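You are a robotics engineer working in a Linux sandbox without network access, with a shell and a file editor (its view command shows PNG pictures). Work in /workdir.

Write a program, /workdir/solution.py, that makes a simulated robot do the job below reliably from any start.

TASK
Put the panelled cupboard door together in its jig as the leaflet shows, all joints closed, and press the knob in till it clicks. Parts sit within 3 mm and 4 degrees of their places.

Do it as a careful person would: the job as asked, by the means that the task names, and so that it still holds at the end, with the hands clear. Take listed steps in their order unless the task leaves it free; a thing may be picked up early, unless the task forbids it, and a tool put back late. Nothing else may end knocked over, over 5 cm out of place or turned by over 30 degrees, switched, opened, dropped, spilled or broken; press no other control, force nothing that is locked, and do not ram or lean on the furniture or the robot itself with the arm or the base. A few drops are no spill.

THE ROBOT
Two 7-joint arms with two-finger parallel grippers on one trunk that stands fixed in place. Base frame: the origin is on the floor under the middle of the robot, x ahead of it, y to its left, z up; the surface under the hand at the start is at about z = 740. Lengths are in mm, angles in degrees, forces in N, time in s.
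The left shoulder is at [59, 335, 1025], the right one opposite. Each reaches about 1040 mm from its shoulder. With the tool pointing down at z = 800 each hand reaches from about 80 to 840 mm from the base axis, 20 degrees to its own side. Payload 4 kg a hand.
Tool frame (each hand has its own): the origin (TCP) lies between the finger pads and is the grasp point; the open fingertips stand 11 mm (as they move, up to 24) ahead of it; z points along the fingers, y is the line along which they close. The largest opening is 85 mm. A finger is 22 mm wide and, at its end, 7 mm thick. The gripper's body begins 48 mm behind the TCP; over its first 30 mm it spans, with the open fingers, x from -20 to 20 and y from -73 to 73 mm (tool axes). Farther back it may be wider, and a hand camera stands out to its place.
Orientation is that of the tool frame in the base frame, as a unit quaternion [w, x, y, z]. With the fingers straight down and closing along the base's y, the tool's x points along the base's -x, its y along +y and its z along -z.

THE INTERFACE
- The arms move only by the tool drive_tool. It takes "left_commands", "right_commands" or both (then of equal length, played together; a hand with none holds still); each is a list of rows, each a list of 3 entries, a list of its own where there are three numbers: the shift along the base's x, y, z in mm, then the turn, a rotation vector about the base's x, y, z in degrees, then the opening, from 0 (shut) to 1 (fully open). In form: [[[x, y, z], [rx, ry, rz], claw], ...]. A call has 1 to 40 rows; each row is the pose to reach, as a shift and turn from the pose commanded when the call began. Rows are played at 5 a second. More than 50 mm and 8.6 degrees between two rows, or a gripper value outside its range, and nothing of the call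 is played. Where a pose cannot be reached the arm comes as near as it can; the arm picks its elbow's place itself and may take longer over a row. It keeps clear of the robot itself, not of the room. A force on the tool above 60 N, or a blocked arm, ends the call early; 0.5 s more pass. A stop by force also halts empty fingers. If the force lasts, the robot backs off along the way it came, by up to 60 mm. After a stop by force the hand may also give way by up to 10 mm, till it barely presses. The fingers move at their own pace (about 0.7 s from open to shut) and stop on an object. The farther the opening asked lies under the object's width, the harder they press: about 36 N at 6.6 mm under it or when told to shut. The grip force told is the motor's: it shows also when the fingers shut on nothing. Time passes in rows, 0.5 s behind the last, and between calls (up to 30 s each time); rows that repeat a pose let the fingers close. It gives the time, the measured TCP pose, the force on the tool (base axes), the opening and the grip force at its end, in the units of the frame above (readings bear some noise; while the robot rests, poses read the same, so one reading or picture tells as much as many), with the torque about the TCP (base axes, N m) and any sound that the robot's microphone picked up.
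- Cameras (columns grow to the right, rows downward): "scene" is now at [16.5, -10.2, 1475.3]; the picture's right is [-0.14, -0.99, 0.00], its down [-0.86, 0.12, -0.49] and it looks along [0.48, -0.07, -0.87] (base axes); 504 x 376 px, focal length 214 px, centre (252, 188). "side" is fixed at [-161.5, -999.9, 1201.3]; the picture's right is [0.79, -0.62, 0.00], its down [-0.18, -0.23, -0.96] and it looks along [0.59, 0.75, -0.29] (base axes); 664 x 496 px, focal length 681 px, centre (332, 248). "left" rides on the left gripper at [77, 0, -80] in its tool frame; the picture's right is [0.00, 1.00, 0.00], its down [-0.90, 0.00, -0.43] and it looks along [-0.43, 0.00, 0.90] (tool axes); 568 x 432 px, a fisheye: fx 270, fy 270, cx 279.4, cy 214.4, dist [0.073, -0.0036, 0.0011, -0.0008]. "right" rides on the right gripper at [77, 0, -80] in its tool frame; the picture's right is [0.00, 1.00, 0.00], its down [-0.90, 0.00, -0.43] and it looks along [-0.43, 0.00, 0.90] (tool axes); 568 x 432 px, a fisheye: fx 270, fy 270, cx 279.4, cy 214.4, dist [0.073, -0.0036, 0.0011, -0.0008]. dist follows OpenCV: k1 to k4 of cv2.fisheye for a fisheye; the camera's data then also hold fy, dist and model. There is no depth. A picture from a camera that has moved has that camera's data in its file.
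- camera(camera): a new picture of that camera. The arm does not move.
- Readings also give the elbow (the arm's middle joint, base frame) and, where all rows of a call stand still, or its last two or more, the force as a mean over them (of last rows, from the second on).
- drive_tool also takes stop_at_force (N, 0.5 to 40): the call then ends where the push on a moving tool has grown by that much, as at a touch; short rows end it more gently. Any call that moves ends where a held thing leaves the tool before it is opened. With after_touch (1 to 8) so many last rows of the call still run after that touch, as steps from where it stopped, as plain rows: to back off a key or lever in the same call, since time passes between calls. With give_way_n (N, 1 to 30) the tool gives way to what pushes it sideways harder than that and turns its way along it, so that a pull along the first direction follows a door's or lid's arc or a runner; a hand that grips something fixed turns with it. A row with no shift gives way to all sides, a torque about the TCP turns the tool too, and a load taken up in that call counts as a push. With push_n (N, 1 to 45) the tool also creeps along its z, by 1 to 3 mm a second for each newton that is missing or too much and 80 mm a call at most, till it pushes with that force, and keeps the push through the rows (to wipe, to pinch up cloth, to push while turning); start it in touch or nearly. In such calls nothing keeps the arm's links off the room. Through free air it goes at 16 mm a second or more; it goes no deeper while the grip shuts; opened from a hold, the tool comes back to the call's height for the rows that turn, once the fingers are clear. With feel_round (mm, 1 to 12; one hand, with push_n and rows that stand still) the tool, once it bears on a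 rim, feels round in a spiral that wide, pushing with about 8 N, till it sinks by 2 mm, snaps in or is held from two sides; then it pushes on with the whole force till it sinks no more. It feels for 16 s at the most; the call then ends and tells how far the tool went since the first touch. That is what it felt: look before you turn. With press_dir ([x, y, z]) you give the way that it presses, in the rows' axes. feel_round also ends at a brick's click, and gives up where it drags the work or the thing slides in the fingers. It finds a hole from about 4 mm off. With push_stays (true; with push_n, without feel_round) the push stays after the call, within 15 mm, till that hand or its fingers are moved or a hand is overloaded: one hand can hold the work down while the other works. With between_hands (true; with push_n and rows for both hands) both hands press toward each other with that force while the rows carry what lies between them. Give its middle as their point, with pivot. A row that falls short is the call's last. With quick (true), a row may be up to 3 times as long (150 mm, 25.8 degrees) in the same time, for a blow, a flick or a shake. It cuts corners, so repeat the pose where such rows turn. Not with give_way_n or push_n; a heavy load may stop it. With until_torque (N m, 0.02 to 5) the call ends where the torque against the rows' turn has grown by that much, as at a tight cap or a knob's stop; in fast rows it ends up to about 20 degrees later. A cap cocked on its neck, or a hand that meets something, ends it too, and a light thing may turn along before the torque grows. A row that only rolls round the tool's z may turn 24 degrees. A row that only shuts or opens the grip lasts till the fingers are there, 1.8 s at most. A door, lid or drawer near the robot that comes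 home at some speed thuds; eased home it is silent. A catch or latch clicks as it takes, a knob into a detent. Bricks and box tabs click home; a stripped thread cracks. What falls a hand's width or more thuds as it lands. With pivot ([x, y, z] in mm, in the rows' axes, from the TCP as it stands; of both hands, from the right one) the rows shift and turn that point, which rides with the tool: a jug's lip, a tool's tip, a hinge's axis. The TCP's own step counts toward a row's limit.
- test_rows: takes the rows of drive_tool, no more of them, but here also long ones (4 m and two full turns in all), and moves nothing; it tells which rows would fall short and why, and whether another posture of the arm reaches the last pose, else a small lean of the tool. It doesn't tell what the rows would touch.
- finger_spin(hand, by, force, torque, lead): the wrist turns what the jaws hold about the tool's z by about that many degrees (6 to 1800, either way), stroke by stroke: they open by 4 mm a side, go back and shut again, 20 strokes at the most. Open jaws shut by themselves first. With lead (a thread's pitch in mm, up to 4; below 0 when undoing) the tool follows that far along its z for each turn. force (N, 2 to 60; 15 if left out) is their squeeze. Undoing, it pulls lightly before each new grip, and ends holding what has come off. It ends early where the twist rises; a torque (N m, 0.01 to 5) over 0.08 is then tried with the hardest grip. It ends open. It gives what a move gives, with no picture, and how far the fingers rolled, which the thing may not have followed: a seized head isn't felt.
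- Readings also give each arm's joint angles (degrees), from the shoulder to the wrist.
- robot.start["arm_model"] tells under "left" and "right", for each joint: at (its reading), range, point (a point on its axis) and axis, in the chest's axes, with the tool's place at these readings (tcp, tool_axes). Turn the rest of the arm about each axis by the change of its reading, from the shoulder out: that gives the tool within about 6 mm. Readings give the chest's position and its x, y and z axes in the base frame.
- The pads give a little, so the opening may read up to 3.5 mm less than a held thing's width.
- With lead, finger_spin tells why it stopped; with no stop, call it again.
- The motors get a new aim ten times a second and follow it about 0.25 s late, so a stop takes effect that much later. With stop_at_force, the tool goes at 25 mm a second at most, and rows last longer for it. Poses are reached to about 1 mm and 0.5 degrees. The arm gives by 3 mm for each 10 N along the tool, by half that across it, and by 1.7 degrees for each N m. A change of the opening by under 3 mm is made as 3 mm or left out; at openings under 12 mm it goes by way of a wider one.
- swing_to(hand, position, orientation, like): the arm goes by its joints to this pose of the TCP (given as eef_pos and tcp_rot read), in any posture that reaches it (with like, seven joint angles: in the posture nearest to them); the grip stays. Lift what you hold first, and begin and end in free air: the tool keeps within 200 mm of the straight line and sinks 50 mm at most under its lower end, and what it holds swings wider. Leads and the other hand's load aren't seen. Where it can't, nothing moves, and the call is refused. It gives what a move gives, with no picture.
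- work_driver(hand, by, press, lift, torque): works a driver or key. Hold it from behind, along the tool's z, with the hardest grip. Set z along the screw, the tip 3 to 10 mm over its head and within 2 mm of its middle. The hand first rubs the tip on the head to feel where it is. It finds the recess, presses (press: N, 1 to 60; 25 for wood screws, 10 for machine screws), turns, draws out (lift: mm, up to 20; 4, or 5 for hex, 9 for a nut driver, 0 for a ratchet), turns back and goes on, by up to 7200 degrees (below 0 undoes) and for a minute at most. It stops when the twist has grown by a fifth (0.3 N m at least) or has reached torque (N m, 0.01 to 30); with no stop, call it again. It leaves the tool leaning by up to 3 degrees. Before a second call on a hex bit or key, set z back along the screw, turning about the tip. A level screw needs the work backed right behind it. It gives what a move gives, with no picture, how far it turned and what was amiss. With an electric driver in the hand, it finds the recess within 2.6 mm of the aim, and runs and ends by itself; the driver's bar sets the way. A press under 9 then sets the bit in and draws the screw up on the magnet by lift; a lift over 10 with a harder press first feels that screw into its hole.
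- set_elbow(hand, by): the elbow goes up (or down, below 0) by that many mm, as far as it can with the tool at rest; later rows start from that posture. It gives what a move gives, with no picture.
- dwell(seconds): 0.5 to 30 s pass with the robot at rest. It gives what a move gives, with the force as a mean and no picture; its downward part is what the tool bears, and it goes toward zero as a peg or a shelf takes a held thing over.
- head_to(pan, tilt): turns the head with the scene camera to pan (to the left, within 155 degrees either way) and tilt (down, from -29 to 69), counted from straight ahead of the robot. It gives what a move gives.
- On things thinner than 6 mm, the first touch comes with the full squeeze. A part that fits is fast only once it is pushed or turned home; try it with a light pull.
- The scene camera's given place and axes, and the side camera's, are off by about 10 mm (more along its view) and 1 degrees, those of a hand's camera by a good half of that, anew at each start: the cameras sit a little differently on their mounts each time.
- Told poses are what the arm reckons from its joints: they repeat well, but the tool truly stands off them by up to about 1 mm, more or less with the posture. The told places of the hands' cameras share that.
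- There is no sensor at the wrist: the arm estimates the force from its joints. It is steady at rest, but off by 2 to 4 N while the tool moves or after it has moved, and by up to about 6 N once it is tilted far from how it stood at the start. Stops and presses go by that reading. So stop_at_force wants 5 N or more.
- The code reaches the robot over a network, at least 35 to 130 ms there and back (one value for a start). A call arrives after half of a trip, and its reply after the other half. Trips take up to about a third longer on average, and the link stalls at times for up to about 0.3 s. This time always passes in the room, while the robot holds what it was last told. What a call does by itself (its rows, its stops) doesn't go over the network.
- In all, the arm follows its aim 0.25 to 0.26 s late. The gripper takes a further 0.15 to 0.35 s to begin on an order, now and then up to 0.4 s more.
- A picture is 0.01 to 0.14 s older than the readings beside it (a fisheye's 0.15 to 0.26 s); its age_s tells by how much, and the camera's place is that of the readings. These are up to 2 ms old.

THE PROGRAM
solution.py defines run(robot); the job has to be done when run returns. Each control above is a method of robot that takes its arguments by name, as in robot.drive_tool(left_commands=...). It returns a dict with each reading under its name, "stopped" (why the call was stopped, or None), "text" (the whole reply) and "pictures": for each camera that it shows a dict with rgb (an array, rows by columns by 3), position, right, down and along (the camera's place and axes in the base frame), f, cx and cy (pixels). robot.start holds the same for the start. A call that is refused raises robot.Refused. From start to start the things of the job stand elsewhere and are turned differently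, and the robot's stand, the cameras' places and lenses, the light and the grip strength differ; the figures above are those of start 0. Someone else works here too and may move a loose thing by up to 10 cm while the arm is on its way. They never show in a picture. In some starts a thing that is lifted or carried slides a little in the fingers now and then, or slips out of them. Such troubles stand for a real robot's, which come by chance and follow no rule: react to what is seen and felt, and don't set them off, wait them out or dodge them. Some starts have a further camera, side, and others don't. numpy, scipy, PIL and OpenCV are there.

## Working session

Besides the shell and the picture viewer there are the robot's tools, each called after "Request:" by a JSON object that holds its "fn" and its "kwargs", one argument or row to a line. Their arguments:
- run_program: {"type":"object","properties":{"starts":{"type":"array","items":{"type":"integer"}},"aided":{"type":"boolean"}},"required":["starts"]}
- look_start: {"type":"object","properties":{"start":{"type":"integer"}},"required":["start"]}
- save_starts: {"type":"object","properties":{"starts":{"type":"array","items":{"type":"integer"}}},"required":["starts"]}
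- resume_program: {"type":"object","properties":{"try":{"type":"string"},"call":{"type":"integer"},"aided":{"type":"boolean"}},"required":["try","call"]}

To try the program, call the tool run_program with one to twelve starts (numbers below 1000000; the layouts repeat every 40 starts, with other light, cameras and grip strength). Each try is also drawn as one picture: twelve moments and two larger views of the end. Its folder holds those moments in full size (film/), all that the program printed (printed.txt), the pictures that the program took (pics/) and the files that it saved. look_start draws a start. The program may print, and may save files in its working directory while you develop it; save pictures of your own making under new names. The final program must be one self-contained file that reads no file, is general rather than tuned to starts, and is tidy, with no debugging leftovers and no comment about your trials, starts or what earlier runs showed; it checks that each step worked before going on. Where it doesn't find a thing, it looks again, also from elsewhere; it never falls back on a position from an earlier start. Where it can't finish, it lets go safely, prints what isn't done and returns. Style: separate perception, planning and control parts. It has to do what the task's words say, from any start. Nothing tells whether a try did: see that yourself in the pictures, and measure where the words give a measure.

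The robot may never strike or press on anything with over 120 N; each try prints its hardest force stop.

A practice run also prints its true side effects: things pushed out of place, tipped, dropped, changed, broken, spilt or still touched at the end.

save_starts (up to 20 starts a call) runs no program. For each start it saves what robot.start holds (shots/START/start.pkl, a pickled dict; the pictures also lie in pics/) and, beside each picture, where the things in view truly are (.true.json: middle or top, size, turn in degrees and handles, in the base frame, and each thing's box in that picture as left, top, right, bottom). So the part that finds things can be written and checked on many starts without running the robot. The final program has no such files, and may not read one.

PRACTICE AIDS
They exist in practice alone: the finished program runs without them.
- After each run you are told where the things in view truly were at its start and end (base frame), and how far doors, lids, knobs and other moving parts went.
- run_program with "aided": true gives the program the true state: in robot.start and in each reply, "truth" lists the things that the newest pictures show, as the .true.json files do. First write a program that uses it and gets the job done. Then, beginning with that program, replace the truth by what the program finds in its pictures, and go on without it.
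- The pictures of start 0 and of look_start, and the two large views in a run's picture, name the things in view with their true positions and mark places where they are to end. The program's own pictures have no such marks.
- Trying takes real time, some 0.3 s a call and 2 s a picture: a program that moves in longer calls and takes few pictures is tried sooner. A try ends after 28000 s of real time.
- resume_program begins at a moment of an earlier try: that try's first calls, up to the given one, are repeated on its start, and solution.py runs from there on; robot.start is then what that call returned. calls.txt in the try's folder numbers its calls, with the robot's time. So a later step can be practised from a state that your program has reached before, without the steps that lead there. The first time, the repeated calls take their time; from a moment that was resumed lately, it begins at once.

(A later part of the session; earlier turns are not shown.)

```bash
cd /workdir && sed -n 1,330p src/p3_planning.py
```

```text
# =============================================================================
# Planning
# =============================================================================

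# ---- What an arm reaches -----------------------------------------------------

LEFT, RIGHT = 1, -1
SHOULDER = np.array([60.0, 335.0, 1025.0])
UPPER_ARM, FOREARM, WRIST_TO_TCP = 420.8, 314.4, 309.4
REACH = 731.0
JOINT_LIMITS = np.array([168, 120, 168, 141, 168, 113, 168])
SWIVELS, BENDS = np.array(list(itertools.product(range(-40, 81, 15), (1, -1))), float).T


def shoulder(side):
    return SHOULDER * (1, side, 1)


def wrists(poses):
    return poses[..., :3, 3] - WRIST_TO_TCP * poses[..., :3, 2]


def signed_angle(a, b, axis):
    return np.degrees(np.arctan2((np.cross(a, b) * axis).sum(-1), (a * b).sum(-1)))


def postures(side, poses):
    """Joint angles for each pose, swivel of the elbow and bend of the wrist, and how far each wrist is out."""
    mirror = np.array([1.0, side, 1.0])
    along, across = (poses[:, None, :3, 2] * mirror), -side * poses[:, None, :3, 1] * mirror
    wrist = (wrists(poses) * mirror - SHOULDER)[:, None]
    reach, line = np.linalg.norm(wrist, axis=-1, keepdims=True), unit(wrist)
    foot = (UPPER_ARM ** 2 - FOREARM ** 2 + reach ** 2) / (2 * reach)
    up, angles = unit(Z - line[..., 2:] * line), np.radians(SWIVELS)[:, None]
    elbow = foot * line + np.sqrt(np.maximum(UPPER_ARM ** 2 - foot ** 2, 1)) * (
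        np.cos(angles) * up + np.sin(angles) * np.cross(up, line))
    upper, fore = unit(elbow), unit(wrist - elbow)
    second, fourth = unit(np.cross(Z, upper)), unit(np.cross(upper, fore))
    sixth = unit(np.cross(fore, along)) * BENDS[:, None]
    joints = [(Y, second, -Z), (Z, upper, second), (second, fourth, upper), (upper, fore, fourth),
              (fourth, sixth, fore), (fore, along, sixth), (sixth, across, along)]
    return np.stack([signed_angle(*joint) for joint in joints], -1), reach[:, 0, 0]


def excess(value, start, scale):
    return (np.maximum(value - start, 0) / scale) ** 2


def strains(side, poses):
    """How awkward each pose is in each posture; infinite where it is out of reach."""
    joints, reach = postures(side, poses)
    q = np.abs(joints)
    cost = (excess(reach, 690, 45)[:, None] + excess(q[..., 3], 125, 15) + excess(q[..., 5], 95, 20)
            + excess(q[..., [0, 2, 4]], 125, 40).sum(-1) + 0.6 * excess(-q[..., 5], -25, 20)
            + excess(q[..., 6], 145, 30) + 0.5 * ((SWIVELS - 20) / 50) ** 2)
    wrist = wrists(poses)
    cost += (excess(-wrist[:, 0], -260, 90) * (side * wrist[:, 1] < 330) + excess(-side * wrist[:, 1], 0, 160))[:, None]
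    return np.where((reach > REACH)[:, None] | (q > JOINT_LIMITS).any(-1), np.inf, cost), joints


def strain(side, poses):
    poses = np.asarray(poses)
    return strains(side, poses.reshape(-1, 4, 4))[0].min(1).reshape(poses.shape[:-2])


def best_postures(side, poses, now):
    """Postures at the first pose from which the further ones are easily reached, the best first."""
    cost, joints = strains(side, np.asarray(poses))
    wraps = (np.abs(np.diff(joints, axis=0)) > 150).any((0, 2))
    cost = cost.max(0) + 5 * wraps + np.linalg.norm(joints[0] - now, axis=1) / 400
    return [joints[0, k] for k in np.argsort(cost) if np.isfinite(cost[k])]


class Chain:
    """An arm's joint axes, as the robot tells them at the start."""

    def __init__(self, model, chest, tool):
        self.at, self.tool = np.array(model["at"], float), tool
        self.points = apply(chest, model["point"])
        self.axes = unit(np.array(model["axis"]) @ chest[:3, :3].T)

    def forward(self, joints):
        """The tool's poses and the elbow's places for rows of joint angles."""
        T = np.tile(np.eye(4), (len(joints), 1, 1))
        for k, (point, axis) in enumerate(zip(self.points, self.axes)):
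            if k == 3:
                elbows = T[:, :3, :3] @ point + T[:, :3, 3]
            step = np.tile(np.eye(4), (len(joints), 1, 1))
            step[:, :3, :3] = Rotation.from_rotvec(np.outer(joints[:, k] - self.at[k], axis), degrees=True).as_matrix()
            step[:, :3, 3] = point - step[:, :3, :3] @ point
            T = T @ step
        return T @ self.tool, elbows


# ---- What a hand would meet --------------------------------------------------

class Boxes:
    """The boxes of some bodies, as arrays."""

    def __init__(self, bodies):
        bodies = list(bodies)
        corners = [body.shape.boxes for body in bodies]
        self.centres = np.concatenate([apply(body.T, c.mean(1)) for body, c in zip(bodies, corners)])
        self.axes = np.concatenate([np.tile(body.T[:3, :3], (len(c), 1, 1)) for body, c in zip(bodies, corners)])
        self.halves = np.concatenate([(c[:, 1] - c[:, 0]) / 2 for c in corners])


def clearance(poses, carried, fixed, cap=25.0):
    """For each pose, the least gap (up to the cap) between the boxes it carries and the fixed ones."""
    poses = np.asarray(poses).reshape(-1, 4, 4)
    centres = np.einsum("pij,mj->pmi", poses[:, :3, :3], carried.centres) + poses[:, None, :3, 3]
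    offsets = np.einsum("pmfi,fij->pmfj", centres[:, :, None] - fixed.centres, fixed.axes)
    rough = np.linalg.norm(np.maximum(np.abs(offsets) - fixed.halves, 0), axis=-1)
    p, m, f = np.nonzero(rough < cap + np.linalg.norm(carried.halves, axis=1)[:, None])
    own = (fixed.axes[f].transpose(0, 2, 1) @ poses[p, :3, :3] @ carried.axes[m]).transpose(0, 2, 1)
    other = np.broadcast_to(np.eye(3), own.shape)
    crossed = np.cross(own[:, :, None], other[:, None]).reshape(-1, 9, 3)
    axes = unit(np.concatenate([own, other, crossed], 1))
    gaps = (np.abs(np.einsum("nai,ni->na", axes, offsets[p, m, f]))
            - np.einsum("nai,ni->na", np.abs(axes), fixed.halves[f])
            - np.einsum("nak,nk->na", np.abs(axes @ own.transpose(0, 2, 1)), carried.halves[m]))
    gaps[np.linalg.norm(axes, axis=-1) < 0.9] = -np.inf
    least = np.full(len(poses), cap)
    np.minimum.at(least, p, gaps.max(1))
    return least


@lru_cache(maxsize=None)
def hand_boxes(gap):
    return Boxes([Body("hand", np.eye(4), hand_shape(round(gap)))])


def part_boxes(part, T=np.eye(4)):
    return Boxes([part.at(T)])


def sweep(T, way, step=12.0):
    """The poses on a straight move from T by this vector, ends included."""
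    count = int(np.linalg.norm(way) / step) + 2
    return between(T, shift(way) @ T, np.linspace(0, 1, count))


# ---- Ways through free air ---------------------------------------------------

FREE_AIR = 32.0
BENT_WRIST = 14.0  # a swing cannot end with the wrist straighter than this
LEVERS = np.array([11.0, 12.0, 8.0, 9.0, 5.0, 6.0, 2.5])  # about how far a degree of each joint moves a load
TRUNK = [obstacle("robot", np.eye(4), (-200, 140), span(130), (0, 1560)),
         obstacle("robot", np.eye(4), (-200, 125), span(400), (0, 1060))]


def home(side):
    return shift((400, 480 * side, 1050)) @ turn(Z, 45 * side) @ DOWN


def within_reach(side, poses, limit):
    """The poses, drawn in toward the shoulder on the level where they would be too far."""
    arm = wrists(poses) - shoulder(side)
    level = np.linalg.norm(arm[:, :2], axis=1)
    allowed = np.sqrt(np.maximum(limit ** 2 - arm[:, 2] ** 2, 100 ** 2))
    poses = poses.copy()
    poses[:, :2, 3] -= arm[:, :2] * np.maximum(1 - allowed / level, 0)[:, None]
    return poses


def way_out(side, T, carried, fixed):
    """The end of a short, clear, straight move from T into free air; T itself if it is there already."""
    room = clearance(T, carried, fixed, FREE_AIR)[0]
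    best = (room, T)
    for length, direction in itertools.product((25, 50, 80, 120), (Z, -T[:3, 2], -X, unit(Z - X))):
        if best[0] >= FREE_AIR:
            break
        poses = sweep(T, direction * length, 8)
        rooms = clearance(poses, carried, fixed, FREE_AIR)
        if rooms.min() > min(room - 1.5, 12) and rooms[-1] > best[0] + 2 and np.isfinite(strain(side, poses[-1])):
            best = (rooms[-1], poses[-1])
    return best[1]


class Airway:
    """Finds ways in joint space for one arm and what it carries."""

    def __init__(self, chain, carried, fixed, random):
        self.chain, self.carried, self.fixed, self.random = chain, carried, fixed, random

    def clear(self, joints, margin):
        tools, elbows = self.chain.forward(joints)
        wrist = wrists(tools)
        shares = np.linspace(0, 1, 5)[:, None, None]
        forearm = (wrist + shares * (elbows - wrist)).reshape(-1, 3)
        offsets = np.einsum("pfi,fij->pfj", forearm[:, None] - self.fixed.centres, self.fixed.axes)
        apart = np.linalg.norm(np.maximum(np.abs(offsets) - self.fixed.halves, 0), axis=-1).min(1)
        return (apart.reshape(5, -1).min(0) > 52) & (clearance(tools, self.carried, self.fixed, 20) >= margin(tools))

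    def find(self, start, goal):
        """Postures to pass, the goal among them, or None."""
        ends = self.chain.forward(np.array([start, goal]))[0]
        room = clearance(ends, self.carried, self.fixed)

        def margin(tools):
            away = np.linalg.norm(tools[:, None, :3, 3] - ends[:, :3, 3], axis=-1)
            return np.minimum((np.maximum(room - 4, 2) + 0.12 * away).min(1), 20)

        def joined(a, b):
            joints = np.linspace(a, b, int(np.abs(b - a) @ LEVERS / 16) + 2)
            return self.clear(joints[::5], margin).all() and self.clear(joints, margin).all()

        if joined(start, goal):
            return [goal]
        count = 500
        stops = start + self.random.uniform(0, 1, (count, 1)) * (goal - start) + (
            self.random.normal(size=(count, 7)) * (25, 20, 15, 25, 20, 25, 15) * self.random.uniform(0.2, 1.3, (count, 1)))
        stops = stops[(np.abs(stops) < JOINT_LIMITS).all(1) & (stops[:, 3] > 15) & (np.abs(stops[:, 5]) > BENT_WRIST)]
        stops = stops[self.clear(stops, lambda tools: 20)]
        lengths = np.linalg.norm((stops - start) * LEVERS, axis=1) + np.linalg.norm((goal - stops) * LEVERS, axis=1)
        after_start, before_goal = [], []
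        for stop in stops[np.argsort(lengths)[:120]]:
            first, last = joined(start, stop), joined(stop, goal)
            if first and last:
                return [stop, goal]
            after_start += [stop] * bool(first)
            before_goal += [stop] * bool(last)
        for a, b in itertools.product(after_start[:9], before_goal[:9]):
            if joined(a, b):
                return [a, b, goal]
        return None

    def swings(self, a, b):
        """The way from posture a to b, cut into swings in which the tool strays little from a straight line."""
        places = self.chain.forward(np.linspace(a, b, 13))[0][:, :3, 3]
        bulge = np.linalg.norm(places - np.linspace(places[0], places[-1], 13), axis=1).max()
        if bulge < 120 and places[:, 2].min() > places[[0, -1], 2].min() - 25:
            return [b]
        stops = [a + share * (b - a) for share in (0.5, 0.4, 0.6, 0.3, 0.7)]
        stop = max(stops, key=lambda q: min(abs(q[5]), BENT_WRIST))
        return self.swings(a, stop) + self.swings(stop, b)


# ---- Where to look from ------------------------------------------------------

def sphere_points(count):
    k = np.arange(count) + 0.5
    z, angle = 1 - 2 * k / count, k * np.pi * (3 - np.sqrt(5))
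    return np.column_stack([np.sqrt(1 - z * z) * np.cos(angle), np.sqrt(1 - z * z) * np.sin(angle), z])


SIGHT_LINES = sphere_points(400)
AIM = inv(CAMERA @ turn(X, 9))


def bearing(azimuth, elevation):
    """The direction toward an eye; at azimuth 0 it is on the robot's side, at 90 on the left."""
    a, e = np.radians([azimuth, elevation])
    return np.array([-np.cos(a) * np.cos(e), np.sin(a) * np.cos(e), np.sin(e)])


def survey_poses(side):
    """Tool poses from which a hand's camera looks down on its half of the bench."""
    stations = (((380, 370, 1110), 0), ((620, 330, 1080), -5), ((600, 60, 1075), -12), ((370, 90, 1110), 0))
    return [shift(np.multiply(eye, (1, side, 1))) @ turn(Y, tilt) @ turn(Z, 25 * side) @ DOWN @ shift(-CAMERA[:3, 3])
            for eye, tilt in stations]


def calibration_poses(side, jig):
    """Tool poses that show the jig from several sides, with the camera rolled differently in each."""
    poses = []
    for azimuth, elevation, yaw in ((0, 58, 25), (55, 48, 65), (25, 38, 95), (5, 58, 125), (0, 82, 175)):
        line = bearing(azimuth * side, elevation)
        poses.append(frame(turn(Z, yaw * side)[:3, 1], -line, jig.position + 30 * Z + 250 * line) @ AIM)
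    return poses


def viewpoints(side, now, points, toward, away, bodies, fixed, cone=40):
    """Tool poses whose camera sees the points from about this direction and distance, with their costs."""
    points = np.atleast_2d(points)
    focus = points.mean(0)
    lines = np.concatenate([[unit(toward)], SIGHT_LINES])
    angles = np.degrees(np.arccos(np.clip(lines @ unit(toward), -1, 1)))
    rolls = np.array([turn(Z, angle) for angle in range(0, 360, 20)])
    poses, costs = [], []
    for line, angle in zip(lines[angles < cone], angles[angles < cone]):
        blocked = np.any([hidden(points, focus + line * away, body, 0.0) for body in bodies], 0).mean()
        for stretch in (1.0, 1.35):
            poses.append(frame(X + 0.01 * Y, -line, focus + line * away * stretch) @ rolls @ AIM)
            costs += [(angle / 22) ** 2 + 7 * blocked + 3 * (stretch - 1)] * len(rolls)
    poses = np.concatenate(poses)
    swing = Rotation.from_matrix(poses[:, :3, :3] @ now[:3, :3].T).magnitude()
    costs = np.array(costs) + 0.7 * strain(side, poses) + 0.25 * swing
    order = np.argsort(costs)[:np.isfinite(costs).sum()]
    found = []
    for first in range(0, len(order), 120):
        batch = order[first:first + 120]
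        for k in batch[clearance(poses[batch], hand_boxes(FULL_GAP), fixed) > 18]:
            if all(distance(poses[k], T)[1] > 25 for _, T in found):
                found.append((costs[k], poses[k]))
        if len(found) >= 5:
            break
    return found[:5]


# ---- Grips -------------------------------------------------------------------

class Grip:
    """A place of the tool in a part's frame, the width it shuts on, and how little it is liked."""

    def __init__(self, T, width, cost):
        self.T, self.width, self.cost = T, width, cost


HALF_TURNS = [np.eye(4), turn(X, 180), turn(Y, 180), turn(Z, 180)]
KNOB_ROLLS = [turn(X, angle) for angle in range(0, 360, 20)]
SYMMETRIES = {"plain stile": HALF_TURNS[::2], "drilled stile": HALF_TURNS[:1], "end rail": HALF_TURNS[::2],
              "middle rail": HALF_TURNS, "panel": HALF_TURNS, "knob": KNOB_ROLLS}


def pinch(tip, approach, closing, tilt, width):
    """The tool with its fingertips at a point, tilted from the approach about the line they close along."""
    along = turn(closing, tilt)[:3, :3] @ approach
    return frame(np.cross(closing, along), along, np.asarray(tip) - fingertip(width) * along)


def bar_grips(places, tilts, liked_tilt):
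    """Grips across a bar's width from a face, and across its thickness from an edge."""
    for (place, cost), tilt in itertools.product(places, tilts):
        corner, slope = 11 * abs(np.sin(np.radians(tilt))), np.tan(np.radians(tilt))
        cost += 0.5 * ((abs(tilt) - liked_tilt) / 45) ** 2 + excess(abs(tilt), 45, 15)
        depth = THICKNESS / 2 - 2.5 - corner
        yield pinch((place - slope * depth, 0, -depth), -Z, Y, tilt, WIDTH), WIDTH, cost
```

```bash
cd /workdir && sed -n 331,660p src/p3_planning.py
```

```text
        depth = WIDTH / 2 - 4 - corner
        yield pinch((place - slope * depth, -depth, 0), -Y, -Z, tilt, THICKNESS), THICKNESS, cost


def panel_grips():
    for place, tilt in itertools.product((0, -12, 12), range(-48, 49, 12)):
        yield (pinch((place, PANEL_HEIGHT / 2 - 42, 0), -Y, Z, tilt, PANEL_FIELD), PANEL_FIELD,
               0.5 * (tilt / 45) ** 2 + abs(place) / 60)


def knob_grips():
    for angle in range(0, 181, 15):
        along = turn(Y, angle)[:3, 0]
        yield pinch(8 * along, X, Y, angle, 2 * HEAD_RADIUS), 2 * HEAD_RADIUS, 0.5 * ((angle - 40) / 60) ** 2


@lru_cache(maxsize=None)
def grips_of(kind):
    if kind == "knob":
        basic, copies = knob_grips(), KNOB_ROLLS[:1]
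    elif kind == "panel":
        basic, copies = panel_grips(), HALF_TURNS
    elif kind.endswith("stile"):
        places = [(0, 0.0), (-30, 0.4), (30, 0.4), (-72, 1.0), (72, 1.0)]
        basic, copies = bar_grips(places, (0, -20, 20, -40, 40), 0), HALF_TURNS[:2]
    else:
        places = [(12, 0.0), (-12, 0.0), (32, 0.4), (-32, 0.4)]
        basic, copies = bar_grips(places, (0, -15, 15, -30, 30, -45, 45, -55, 55), 45), HALF_TURNS[:2]
    return [Grip(copy @ T @ flip, width, cost) for T, width, cost in basic
            for copy in copies for flip in (HALF_TURNS[0], HALF_TURNS[3])]


# ---- The door ----------------------------------------------------------------

class Slot:
    """A place in the door: the part's pose in the jig, its way in, and what guides it there."""

    def __init__(self, name, kind, T, way, travel, mates):
        self.name, self.kind, self.T, self.way, self.travel, self.mates = name, kind, T, way, travel, mates


def door_slots():
    shoulders = PLATE + WIDTH
    top = frame(Y, -X, Z * (shoulders + RAIL_LENGTH + WIDTH / 2))
    rails = ("right rail", "middle rail", "left rail")
    slots = [Slot("bottom stile", "plain stile", frame(-Y, -X, Z * (PLATE + WIDTH / 2)), -Z, JIG_TOP - PLATE, ())]
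    for name, place in zip(rails, (-1, 0, 1)):
        T = frame(-Z if place > 0 else Z, -X, (0, place * RAIL_PITCH, shoulders + RAIL_LENGTH / 2))
        slots.append(Slot(name, "end rail" if place else "middle rail", T, -Z, TENON_LENGTH, ("bottom stile",)))
    for name, place, mates in (("right panel", -1, rails[:2]), ("left panel", 1, rails[1:])):
        T = frame(-Y, -X, (0, place * RAIL_PITCH / 2, shoulders - GROOVE_DEPTH + PANEL_HEIGHT / 2))
        slots.append(Slot(name, "panel", T, -Z, GROOVE_DEPTH + RAIL_LENGTH + TENON_LENGTH, mates))
    slots.append(Slot("top stile", "drilled stile", top, -Z, TENON_LENGTH, rails))
    slots.append(Slot("knob", "knob", shift(apply(top, HOLE_PLACE) - COLLAR * X), X, PIN_TIP - COLLAR, ("top stile",)))
    return {slot.name: slot for slot in slots}


SLOTS = door_slots()
STAGES = [["bottom stile"], ["right rail", "middle rail", "left rail"], ["right panel", "left panel"],
          ["top stile"], ["knob"]]
HOVER = 5.0


def door_play(scene):
    """The jig and the door's parts, set to their true places, with the play that each has there."""
    frees = [Free(scene.jig, (0.001,) * 6)]
    for name, body in scene.door.items():
        body.T = scene.jig.T @ SLOTS[name].T
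        foot = shift(np.r_[body.position[:2], BENCH + PLATE])
        frees.append(Free(body, (0.5, 0.5, 0.2, 0.1, 0.4, 0.15 if body.kind.endswith("stile") else 0.7), foot))
    return frees


def seat(slot, jig, door):
    """Where a part belongs, given where the parts that take it truly stand."""
    if slot.kind == "knob":
        return door["top stile"].T @ inv(SLOTS["top stile"].T) @ slot.T
    T = jig.T @ slot.T
    if not slot.mates:
        return T
    if len(slot.mates) == 1:
        strayed = door[slot.mates[0]].T @ inv(jig.T @ SLOTS[slot.mates[0]].T)
        mortise = T[:3, 3] - Z * RAIL_LENGTH / 2
        return shift((apply(strayed, mortise) - mortise) * (1, 1, 0)) @ T
    mouth = np.array([RAIL_LENGTH / 2 + 8, 0, 0])
    truly = np.array([apply(door[name].T, mouth * np.sign(door[name].T[2, 0])) for name in slot.mates])
    line = truly[-1] - truly[0]
    yaw = signed_angle(jig.T[:3, 1], unit(line * (1, 1, 0)), Z)
    return pose(turn(Z, yaw)[:3, :3] @ T[:3, :3], np.r_[truly.mean(0)[:2], T[2, 3]])


# ---- Taking, passing and placing ---------------------------------------------

LIFT, PANEL_LIFT, RETREAT = 34.0, 50.0, 55.0


class Pick:
    """A way to take a part: the hand, its grip and opening, and how the part stands when gripped."""

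    def __init__(self, side, grip, stance, opening, cost):
        self.side, self.grip, self.stance, self.opening, self.cost = side, grip, stance, opening, cost

    def tool(self, part):
        return part.T @ self.stance @ self.grip.T

    def lift(self, part):
        """Straight up; a standing panel is drawn out along its own height."""
        up = (part.T @ self.stance)[:3, 1]
        return PANEL_LIFT * up * np.sign(up[2]) if part.kind == "panel" and abs(up[2]) > 0.9 else LIFT * Z


def stances(part):
    """Other poses, with their costs, that come to the same or that the part takes up freely."""
    if part.kind == "knob":
        level = turn(X, signed_angle(part.T[:3, 2], Z - part.T[2, 0] * part.T[:3, 0], part.T[:3, 0]))
        return [(level @ roll, 0.0) for roll in KNOB_ROLLS]
    if part.kind == "panel" and abs(part.T[2, 1]) > 0.9:
        foot = -Y * np.sign(part.T[2, 1]) * PANEL_HEIGHT / 2
        return [(about(foot, turn(X, lean)), 0.3 * abs(lean)) for lean in (0, -2, 2, -4, 4)]
    return [(np.eye(4), 0.0)]


def picks(part, fixed):
    """All ways to take a part from where it is."""
    options = [Pick(None, grip, stance, 0, cost + grip.cost) for grip in grips_of(part.kind) for stance, cost in stances(part)]
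    options = [o for o in options if o.tool(part)[2, 2] < -0.25]
    if not options:
        return []
    tools = np.array([o.tool(part) for o in options])
    lifted = np.array([shift(o.lift(part)) for o in options]) @ tools
    efforts = {side: np.maximum(strain(side, tools), strain(side, lifted)) for side in (LEFT, RIGHT)}
    found = []
    for k, option in enumerate(options):
        able = [side for side in efforts if np.isfinite(efforts[side][k])]
        if not able or clearance(tools[k], hand_boxes(option.grip.width), fixed)[0] < 1.2:
            continue
        for spare, cost in ((16, 0.0), (9, 0.8)):
            opening = option.grip.width + spare
            room = clearance(sweep(shift(Z * 1.5) @ tools[k], option.lift(part), 23), hand_boxes(opening), fixed).min()
            if room > 1.5:
                cost += option.cost + excess(-room, -4, 4)
                found += [Pick(side, option.grip, option.stance, opening, cost + efforts[side][k]) for side in able]
                break
    return sorted(found, key=lambda pick: pick.cost)


def release_gap(grip):
    return grip.width + 10


def placing_cost(side, grip, goal, way, travel, fixed):
    """How awkward it is to bring a gripped part to a goal along a way, and to let go there."""
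    tool = goal @ grip.T
    if tool[2, 2] > 0.05:
        return np.inf
    coming, leaving = sweep(tool, -way * (travel + HOVER + 6), 25), sweep(tool, -tool[:3, 2] * RETREAT, 28)
    cost = strain(side, np.concatenate([coming, leaving])).max()
    if not np.isfinite(cost):
        return np.inf
    room = min(clearance(coming, hand_boxes(grip.width), fixed).min(),
               clearance(leaving, hand_boxes(release_gap(grip)), fixed).min())
    return cost + excess(-room, -4, 4) + 0.5 * (tool[2, 0] > 0.3) if room > 1.2 else np.inf


def placings(side, grips, slot, goal, fixed):
    """For each grip that allows it, the least cost of seating the part and the symmetry to use."""
    found = {}
    for grip in grips:
        options = [(placing_cost(side, grip, goal @ symmetry, slot.way, slot.travel, fixed), k)
                   for k, symmetry in enumerate(SYMMETRIES[slot.kind])]
        cost, k = min(options)
        if np.isfinite(cost):
            found[grip] = cost, SYMMETRIES[slot.kind][k]
    return found


class Plan:
    """How a part gets into its slot; with a meeting pose it changes hands there."""

    def __init__(self, part, slot, pick, grip, symmetry, cost, meeting=None):
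        self.part, self.slot, self.pick, self.grip = part, slot, pick, grip
        self.symmetry, self.cost, self.meeting = symmetry, cost, meeting


def direct_plans(part, slot, goal, options, fixed):
    plans = []
    for side in (LEFT, RIGHT):
        mine = [pick for pick in options if pick.side == side]
        ends = placings(side, {pick.grip for pick in mine}, slot, goal, fixed)
        plans += [Plan(part, slot, pick, pick.grip, ends[pick.grip][1], pick.cost + ends[pick.grip][0])
                  for pick in mine if pick.grip in ends]
    return sorted(plans, key=lambda plan: plan.cost)


MEETINGS = np.array([shift((x, y, z)) @ turn(Z, yaw) @ turn(X, roll)
                     for x, y, z in ((470, 0, 960), (400, 0, 1000), (450, 110, 1000), (450, -110, 1000))
                     for yaw in range(0, 360, 30) for roll in range(0, 360, 15)])


def hands_apart(first, second):
    """Whether one hand can come to its grip, and the other leave its own, with both on the part."""
    for mover, stayer in ((first, second), (second, first)):
        still = Boxes([Body("hand", stayer.T, hand_shape(round(stayer.width)))])
        if clearance(sweep(mover.T, -mover.T[:3, 2] * RETREAT, 28), hand_boxes(mover.width + 22), still).min() < 8:
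            return False
    return True


def handover_plans(part, slot, goal, options, fixed, most=4):
    """Plans in which the other hand takes the part over in the air."""
    upright = [grip for grip in grips_of(part.kind) if grip.width < WIDTH]
    ends = {side: placings(side, upright, slot, goal, fixed) for side in (LEFT, RIGHT)}
    pairs = [(pick.cost + 2 * grip.cost + cost, pick, grip, symmetry)
             for pick in options[:60] for grip, (cost, symmetry) in ends[-pick.side].items()]
    plans = []
    for cost, pick, grip, symmetry in sorted(pairs, key=lambda pair: pair[0]):
        if len(plans) >= 3 * most:
            break
        if not hands_apart(pick.grip, grip):
            continue
        giver, taker = MEETINGS @ pick.grip.T, MEETINGS @ grip.T
        spread = pick.side * (wrists(giver) - wrists(taker))[:, 1]
        swing = Rotation.from_matrix(giver[:, :3, :3] @ pick.tool(part)[:3, :3].T).magnitude()
        costs = (strain(pick.side, giver) + strain(-pick.side, taker) + excess(-spread, -380, 120) + 0.3 * swing
                 + excess(giver[:, 2, 2], -0.55, 0.3) + excess(taker[:, 2, 2], -0.55, 0.3))
        for k in np.argsort(costs)[:12]:
            if np.isfinite(costs[k]) and min(
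                    clearance([giver[k], taker[k]], hand_boxes(FULL_GAP), fixed).min(),
                    clearance(MEETINGS[k], part_boxes(part), fixed)[0]) > 22:
                plans.append(Plan(part, slot, pick, grip, symmetry, cost + costs[k] + 1, MEETINGS[k]))
                break
    return sorted(plans, key=lambda plan: plan.cost)[:most]


def plans_for(part, slot, goal, fixed):
    """Ways to get a part into its slot, the best first."""
    options = [pick for pick in picks(part, fixed) if part.kind != "knob" or pick.grip.T[0, 2] > 0.6]
    plans = direct_plans(part, slot, goal, options, fixed)
    if not plans and part.kind.endswith("stile"):
        plans = handover_plans(part, slot, goal, options, fixed)
    return plans


def best_pairs(costs):
    """Of all (part, slot) pairs, those that leave like parts their easier slots; the easiest first."""
    def in_all(pair):
        part, slot = pair
        return costs[pair] + sum(cost for (p, s), cost in costs.items()
                                 if s.kind == slot.kind and p is not part and s is not slot)

    return sorted((pair for pair in costs if in_all(pair) <= min(in_all(p) for p in costs if p[1].kind == pair[1].kind)),
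                  key=costs.get)


def brace_for(stile, side, presser, fixed):
    """The best tool pose for holding the top stile while the other hand, at these poses, presses the knob."""
    others = Boxes([Body("hand", T, hand_shape(40)) for T in presser])
    options = []
    for grip, place in itertools.product(grips_of(stile.kind), (0, 110)):
        tool = stile.T @ shift(X * place) @ grip.T
        offset = abs(grip.T[0, 3] + place - HOLE_PLACE[0])
        if grip.width < WIDTH and tool[2, 2] < -0.5 and abs(grip.T[0, 3] + place) < STILE_LENGTH / 2 - 14:
            coming = sweep(tool, -tool[:3, 2] * RETREAT, 28)
            opened = hand_boxes(grip.width + 14)
            if clearance(coming, opened, fixed).min() > 3 and clearance(coming, opened, others).min() > 9:
                options.append((strain(side, coming).max() + offset / 40 + (1 + tool[2, 2]), tool))
    options = [option for option in options if np.isfinite(option[0])]
    return min(options, key=lambda option: option[0]) if options else (np.inf, None)


# ---- Laying a part down where it is handier ----------------------------------

def free_spots(part, jig, fixed):
    """Roomy places on the bench before the jig where the part could lie: a few for each way it may point."""
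    rest = KNOB_LYING if part.kind == "knob" else shift(Z * (BENCH + THICKNESS / 2))
    origin = jig.position * (1, 1, 0)
    places = origin + np.array(list(itertools.product(range(-240, 60, 25), range(-330, 400, 25), [0])))
    spots = []
    for yaw in range(0, 360, 30):
        poses = np.array([shift(place) for place in places]) @ turn(Z, yaw) @ rest
        nearest = places[:, 0] + apply(turn(Z, yaw), part.shape.skin)[:, 0].min()
        room = clearance(shift(Z * 0.5) @ poses, part_boxes(part), fixed, cap=70)
        worth = room / 35 - (np.linalg.norm(places[:, :2] - (480, 0), axis=1) / 230) ** 2
        worth[(room < 18) | (nearest < origin[0] - 262)] = -np.inf
        for _ in range(3):
            k = worth.argmax()
            if np.isfinite(worth[k]):
                spots.append((worth[k], poses[k]))
                worth[np.linalg.norm(places - places[k], axis=1) < 110] = -np.inf
    return sorted(spots, key=lambda spot: -spot[0])


def lying_ways(part):
    """The turns of a part that leave it lying as before."""
    return KNOB_ROLLS if part.kind == "knob" else HALF_TURNS[:2]


def best_laying(part, options, spot, fixed):
    """The pick, and the part's pose at the spot, with which it is laid there most easily."""
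    best = (np.inf, None, None)
    for pick in options:
        if pick.cost >= best[0]:
            break
        for way in lying_ways(part):
            tool = spot @ way @ pick.grip.T
            if tool[2, 2] < -0.5 and abs(tool[2, 1]) < 0.2:
                cost = pick.cost + placing_cost(pick.side, pick.grip, shift(Z) @ spot @ way, -Z, 20, fixed)
                if cost < best[0]:
                    best = (cost, pick, spot @ way)
    return best


def shifts_for(part, options, scene, onward):
    """Ways (cost, pick, new pose) to lay a part elsewhere; onward tells what the rest would cost from a pose."""
    others = [body for body in scene.obstacles(part) if body is not scene.bench]
    fixed, found = Boxes(scene.obstacles(part)), []
    for worth, spot in free_spots(part, scene.jig, Boxes(others)):
        cost, pick, goal = best_laying(part, options[:30], spot, fixed)
        if pick:
            found.append((cost - worth + 2 * min(onward(goal), 8), pick, goal))
            if len(found) >= 8 and min(option[0] for option in found) < options[0].cost + 1:
                break
    return sorted(found, key=lambda option: option[0])
```

```bash
cd /workdir && cat src/p4_control.py
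```

```text
# =============================================================================
# Control
# =============================================================================

class Refusal(Trouble):
    """The robot would not make a move."""


class Rig:
    """The robot's two hands and their latest readings."""

    def __init__(self, robot):
        self.robot = robot
        self.hands = {side: Hand(self, side) for side in (LEFT, RIGHT)}
        self.at_rest, self.clicks = False, 0
        self.read(robot.start)
        chest = pose(np.transpose(robot.start["chest axes"]), robot.start["chest position"])
        for hand in self.hands.values():
            hand.chain, hand.aim = Chain(robot.start["arm_model"][hand.name], chest, hand.T), hand.T

    def read(self, reply):
        for hand in self.hands.values():
            hand.read(reply)

    def call(self, control, **arguments):
        try:
            reply = getattr(self.robot, control)(**arguments)
        except self.robot.Refused as refusal:
            raise Refusal(f"{control} was refused: {refusal}") from refusal
        if "left_eef_pos" in reply:
            self.read(reply)
            self.at_rest = control == "dwell"
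            self.clicks += "click" in reply["text"]
        return reply

    def rest(self):
        if not self.at_rest:
            self.call("dwell", seconds=0.5)


def limb(start, end, radius):
    return obstacle("hand", frame(X + 0.01 * Y, end - start, start), span(radius), span(radius),
                    (-radius / 2, np.linalg.norm(end - start) + radius / 2))


class Hand:
    """One arm with its gripper and camera, and the part that it holds.

    T is the tool's pose as read, aim the pose last asked of it, held the load's pose in the tool.
    """

    def __init__(self, rig, side):
        self.rig, self.side, self.name = rig, side, "left" if side == LEFT else "right"
        self.lens, self.claw = Lens(), 1.0
        self.chain = self.aim = self.load = self.grip = self.held = None

    @property
    def other(self):
        return self.rig.hands[-self.side]

    @property
    def free(self):
        return self.claw > 0

    def read(self, reply):
        w, x, y, z = reply[self.name + "_tcp_rot"]
        self.T = pose(Rotation.from_quat([x, y, z, w]).as_matrix(), reply[self.name + "_eef_pos"])
        self.gap = min(reply[self.name + "_finger_gap"], FULL_GAP)
        self.force = np.array(reply[self.name + "_contact_force"], float)
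        self.joints = np.array(reply[self.name + "_joint angles"], float)
        self.elbow = np.array(reply[self.name + "_elbow"], float)
        if self.load:
            self.load.T = self.T @ self.held

    def gripper(self, T, own_view=False):
        return Body("hand", T, hand_shape(round(self.gap), own_view))

    def bodies(self, own_view=False):
        return [self.gripper(self.T, own_view), limb(wrists(self.T), self.elbow, 46),
                limb(self.elbow, shoulder(self.side), 48)]

    def boxes(self):
        """The gripper and its load, in the tool's frame."""
        return Boxes([self.gripper(np.eye(4))] + ([self.load.at(self.held)] if self.load else []))

    def tool_for(self, T):
        """The tool pose that puts the held part at T."""
        return T @ inv(self.held)

    def look(self):
        self.rig.rest()
        picture = self.rig.call("camera", camera=self.name)["pictures"][self.name]
        return View(picture, self.lens, self.bodies(own_view=True) + self.other.bodies())

    # ---- Moves ----

    def rows(self, poses):
        steps = [step_between(self.aim, T) for T in poses]
        return {self.name + "_commands": [[move.tolist(), spin.tolist(), self.claw] for move, spin in steps]}

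    def reaches(self, poses):
        return "fall short" not in self.rig.call("test_rows", **self.rows(poses))["text"]

    def move(self, goal, control, **arguments):
        """Call a control that takes this hand to a goal; tells why it stopped early, if it did."""
        stopped = self.rig.call(control, **arguments)["stopped"]
        if stopped and "stop_at_force" in arguments:
            way = step_between(self.aim, goal)[0]
            share = step_between(self.aim, self.T)[0] @ way / (way @ way + 1e-9)
            self.aim = between(self.aim, goal, [share])[0]
        else:
            self.aim = self.T if stopped or distance(self.T, goal)[0] > 15 else goal
        if self.load and self.gap < 2:
            part, self.load = self.load, None
            raise Trouble(f"the {part.kind} slipped out of the {self.name} hand")
        return stopped

    def play(self, poses, **options):
        return self.move(poses[-1], "drive_tool", **self.rows(poses), **options)

    def check_arrival(self, stopped, goal):
        length, angle = distance(self.T, goal)
        if stopped or length > 8 or angle > 4:
            raise Trouble(f"the {self.name} hand did not get through ({stopped or 'it fell short'})")

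    def go(self, goal):
        """Go straight through free air."""
        self.check_arrival(self.play(along_path([self.aim, goal], 25, 5)), goal)

    def go_by(self, vector):
        self.go(shift(vector) @ self.aim)

    def back_off(self):
        self.go_by(-RETREAT * self.aim[:3, 2])

    def swing(self, goal, posture):
        x, y, z, w = Rotation.from_matrix(goal[:3, :3]).as_quat().tolist()
        self.check_arrival(self.move(goal, "swing_to", hand=self.name, position=goal[:3, 3].tolist(),
                                     orientation=[w, x, y, z], like=posture.tolist()), goal)

    def feel(self, goal, force=8.0):
        """Go straight toward a pose till the push has grown by this force; tells whether it has."""
        rows = along_path([self.aim, goal], 4.0, 2.0)
        return any(self.play(piece, stop_at_force=force) for piece in np.array_split(rows, -(-len(rows) // 40)))

    # ---- Fingers ----

    def open(self, gap):
        self.load = None
        if not (self.free and abs(gap - self.gap) < 3):
            self.claw = float(min(gap, FULL_GAP) / FULL_GAP)
            self.play([self.aim] * 4)

    def shut(self, width):
        """Shut the fingers; tells whether they stopped on something this wide."""
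        self.claw = 0.0
        self.play([self.aim] * 5)
        return -4.0 < self.gap - width < 2.5

    def carry(self, part, grip):
        """From now on the part rides with this hand, centred and squared up by the pads."""
        held = inv(self.T) @ part.T @ grip.T
        squared = frame(np.cross(Y, held[:3, 2]), held[:3, 2] * (1, 0, 1), held[:3, 3] * (1, 0, 1))
        self.load, self.grip, self.held = part, grip, squared @ inv(grip.T)
        part.T = self.T @ self.held


class Pilot:
    """Takes the hands through free air, clear of the scene and of each other."""

    def __init__(self, rig, scene):
        self.rig, self.scene, self.random = rig, scene, np.random.default_rng(0)

    def try_travel(self, hand, goal, then=()):
        """Go to the goal, if there is a clear way, in a posture that also reaches the further poses."""
        carried, other = hand.boxes(), hand.other.bodies()
        fixed = Boxes(self.scene.obstacles(hand.load) + other + TRUNK)
        if clearance(goal, carried, fixed)[0] < 1:
            return False
        if hand.other.free and clearance([goal, *then], carried, Boxes(other)).min() < 20:
            return False
        gate = way_out(hand.side, goal, carried, fixed)
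        choices = best_postures(hand.side, [gate, goal, *then], hand.joints)
        airway = Airway(hand.chain, carried, fixed, self.random)
        choices = [q for q in choices if airway.clear(q[None], lambda tools: -20)[0]][:4]
        out = way_out(hand.side, hand.aim, carried, fixed)
        if choices and out is not hand.aim and hand.reaches([out]):
            hand.go(out)
        for posture in choices:
            if self.fly(hand, airway, gate, posture) and (gate is goal and not then or hand.reaches([goal, *then])):
                if gate is not goal:
                    hand.go(goal)
                return True
        return False

    @staticmethod
    def fly(hand, airway, goal, posture):
        stops = airway.find(hand.joints, posture)
        if stops is None:
            return False
        steps = [q for a, b in zip([hand.joints] + stops, stops) for q in airway.swings(a, b)]
        try:
            for T, q in zip([*hand.chain.forward(np.array(steps))[0][:-1], goal], steps):
                hand.swing(T, q)
        except Refusal:
            return False
        return True

    def travel(self, hand, goal, then=()):
        """As try_travel; failing that, with the other hand out of the way, and by way of home."""
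        if self.try_travel(hand, goal, then):
            return
        if hand.other.free and self.park(hand.other) and self.try_travel(hand, goal, then):
            return
        if not (self.park(hand) and self.try_travel(hand, goal, then)):
            raise Trouble(f"the {hand.name} hand finds no way to {goal[:3, 3].round()}")

    def park(self, hand):
        return distance(hand.T, home(hand.side))[0] < 20 or self.try_travel(hand, home(hand.side))

    def view_of(self, points, toward, away, hands=None, cone=40, reserved=()):
        """A list with one view of the points from about this direction and distance; empty if none is had.

        Whichever free hand is best placed takes it; it stays clear of the reserved bodies.
        """
        posts = []
        for hand in [hand for hand in hands or self.rig.hands.values() if hand.free]:
            busy = [] if hand.other.free else hand.other.bodies()
            fixed = Boxes(self.scene.obstacles() + busy + list(reserved) + TRUNK)
            posts += [(cost, hand.side, T) for cost, T in viewpoints(
                hand.side, hand.T, points, toward, away, self.scene.things() + busy[:1], fixed, cone)]
        for _, side, T in sorted(posts, key=lambda post: post[0])[:6]:
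            hand = self.rig.hands[side]
            hand.open(FULL_GAP)
            if self.try_travel(hand, T) or hand.other.free and self.park(hand.other) and self.try_travel(hand, T):
                return [hand.look()]
        return []
```

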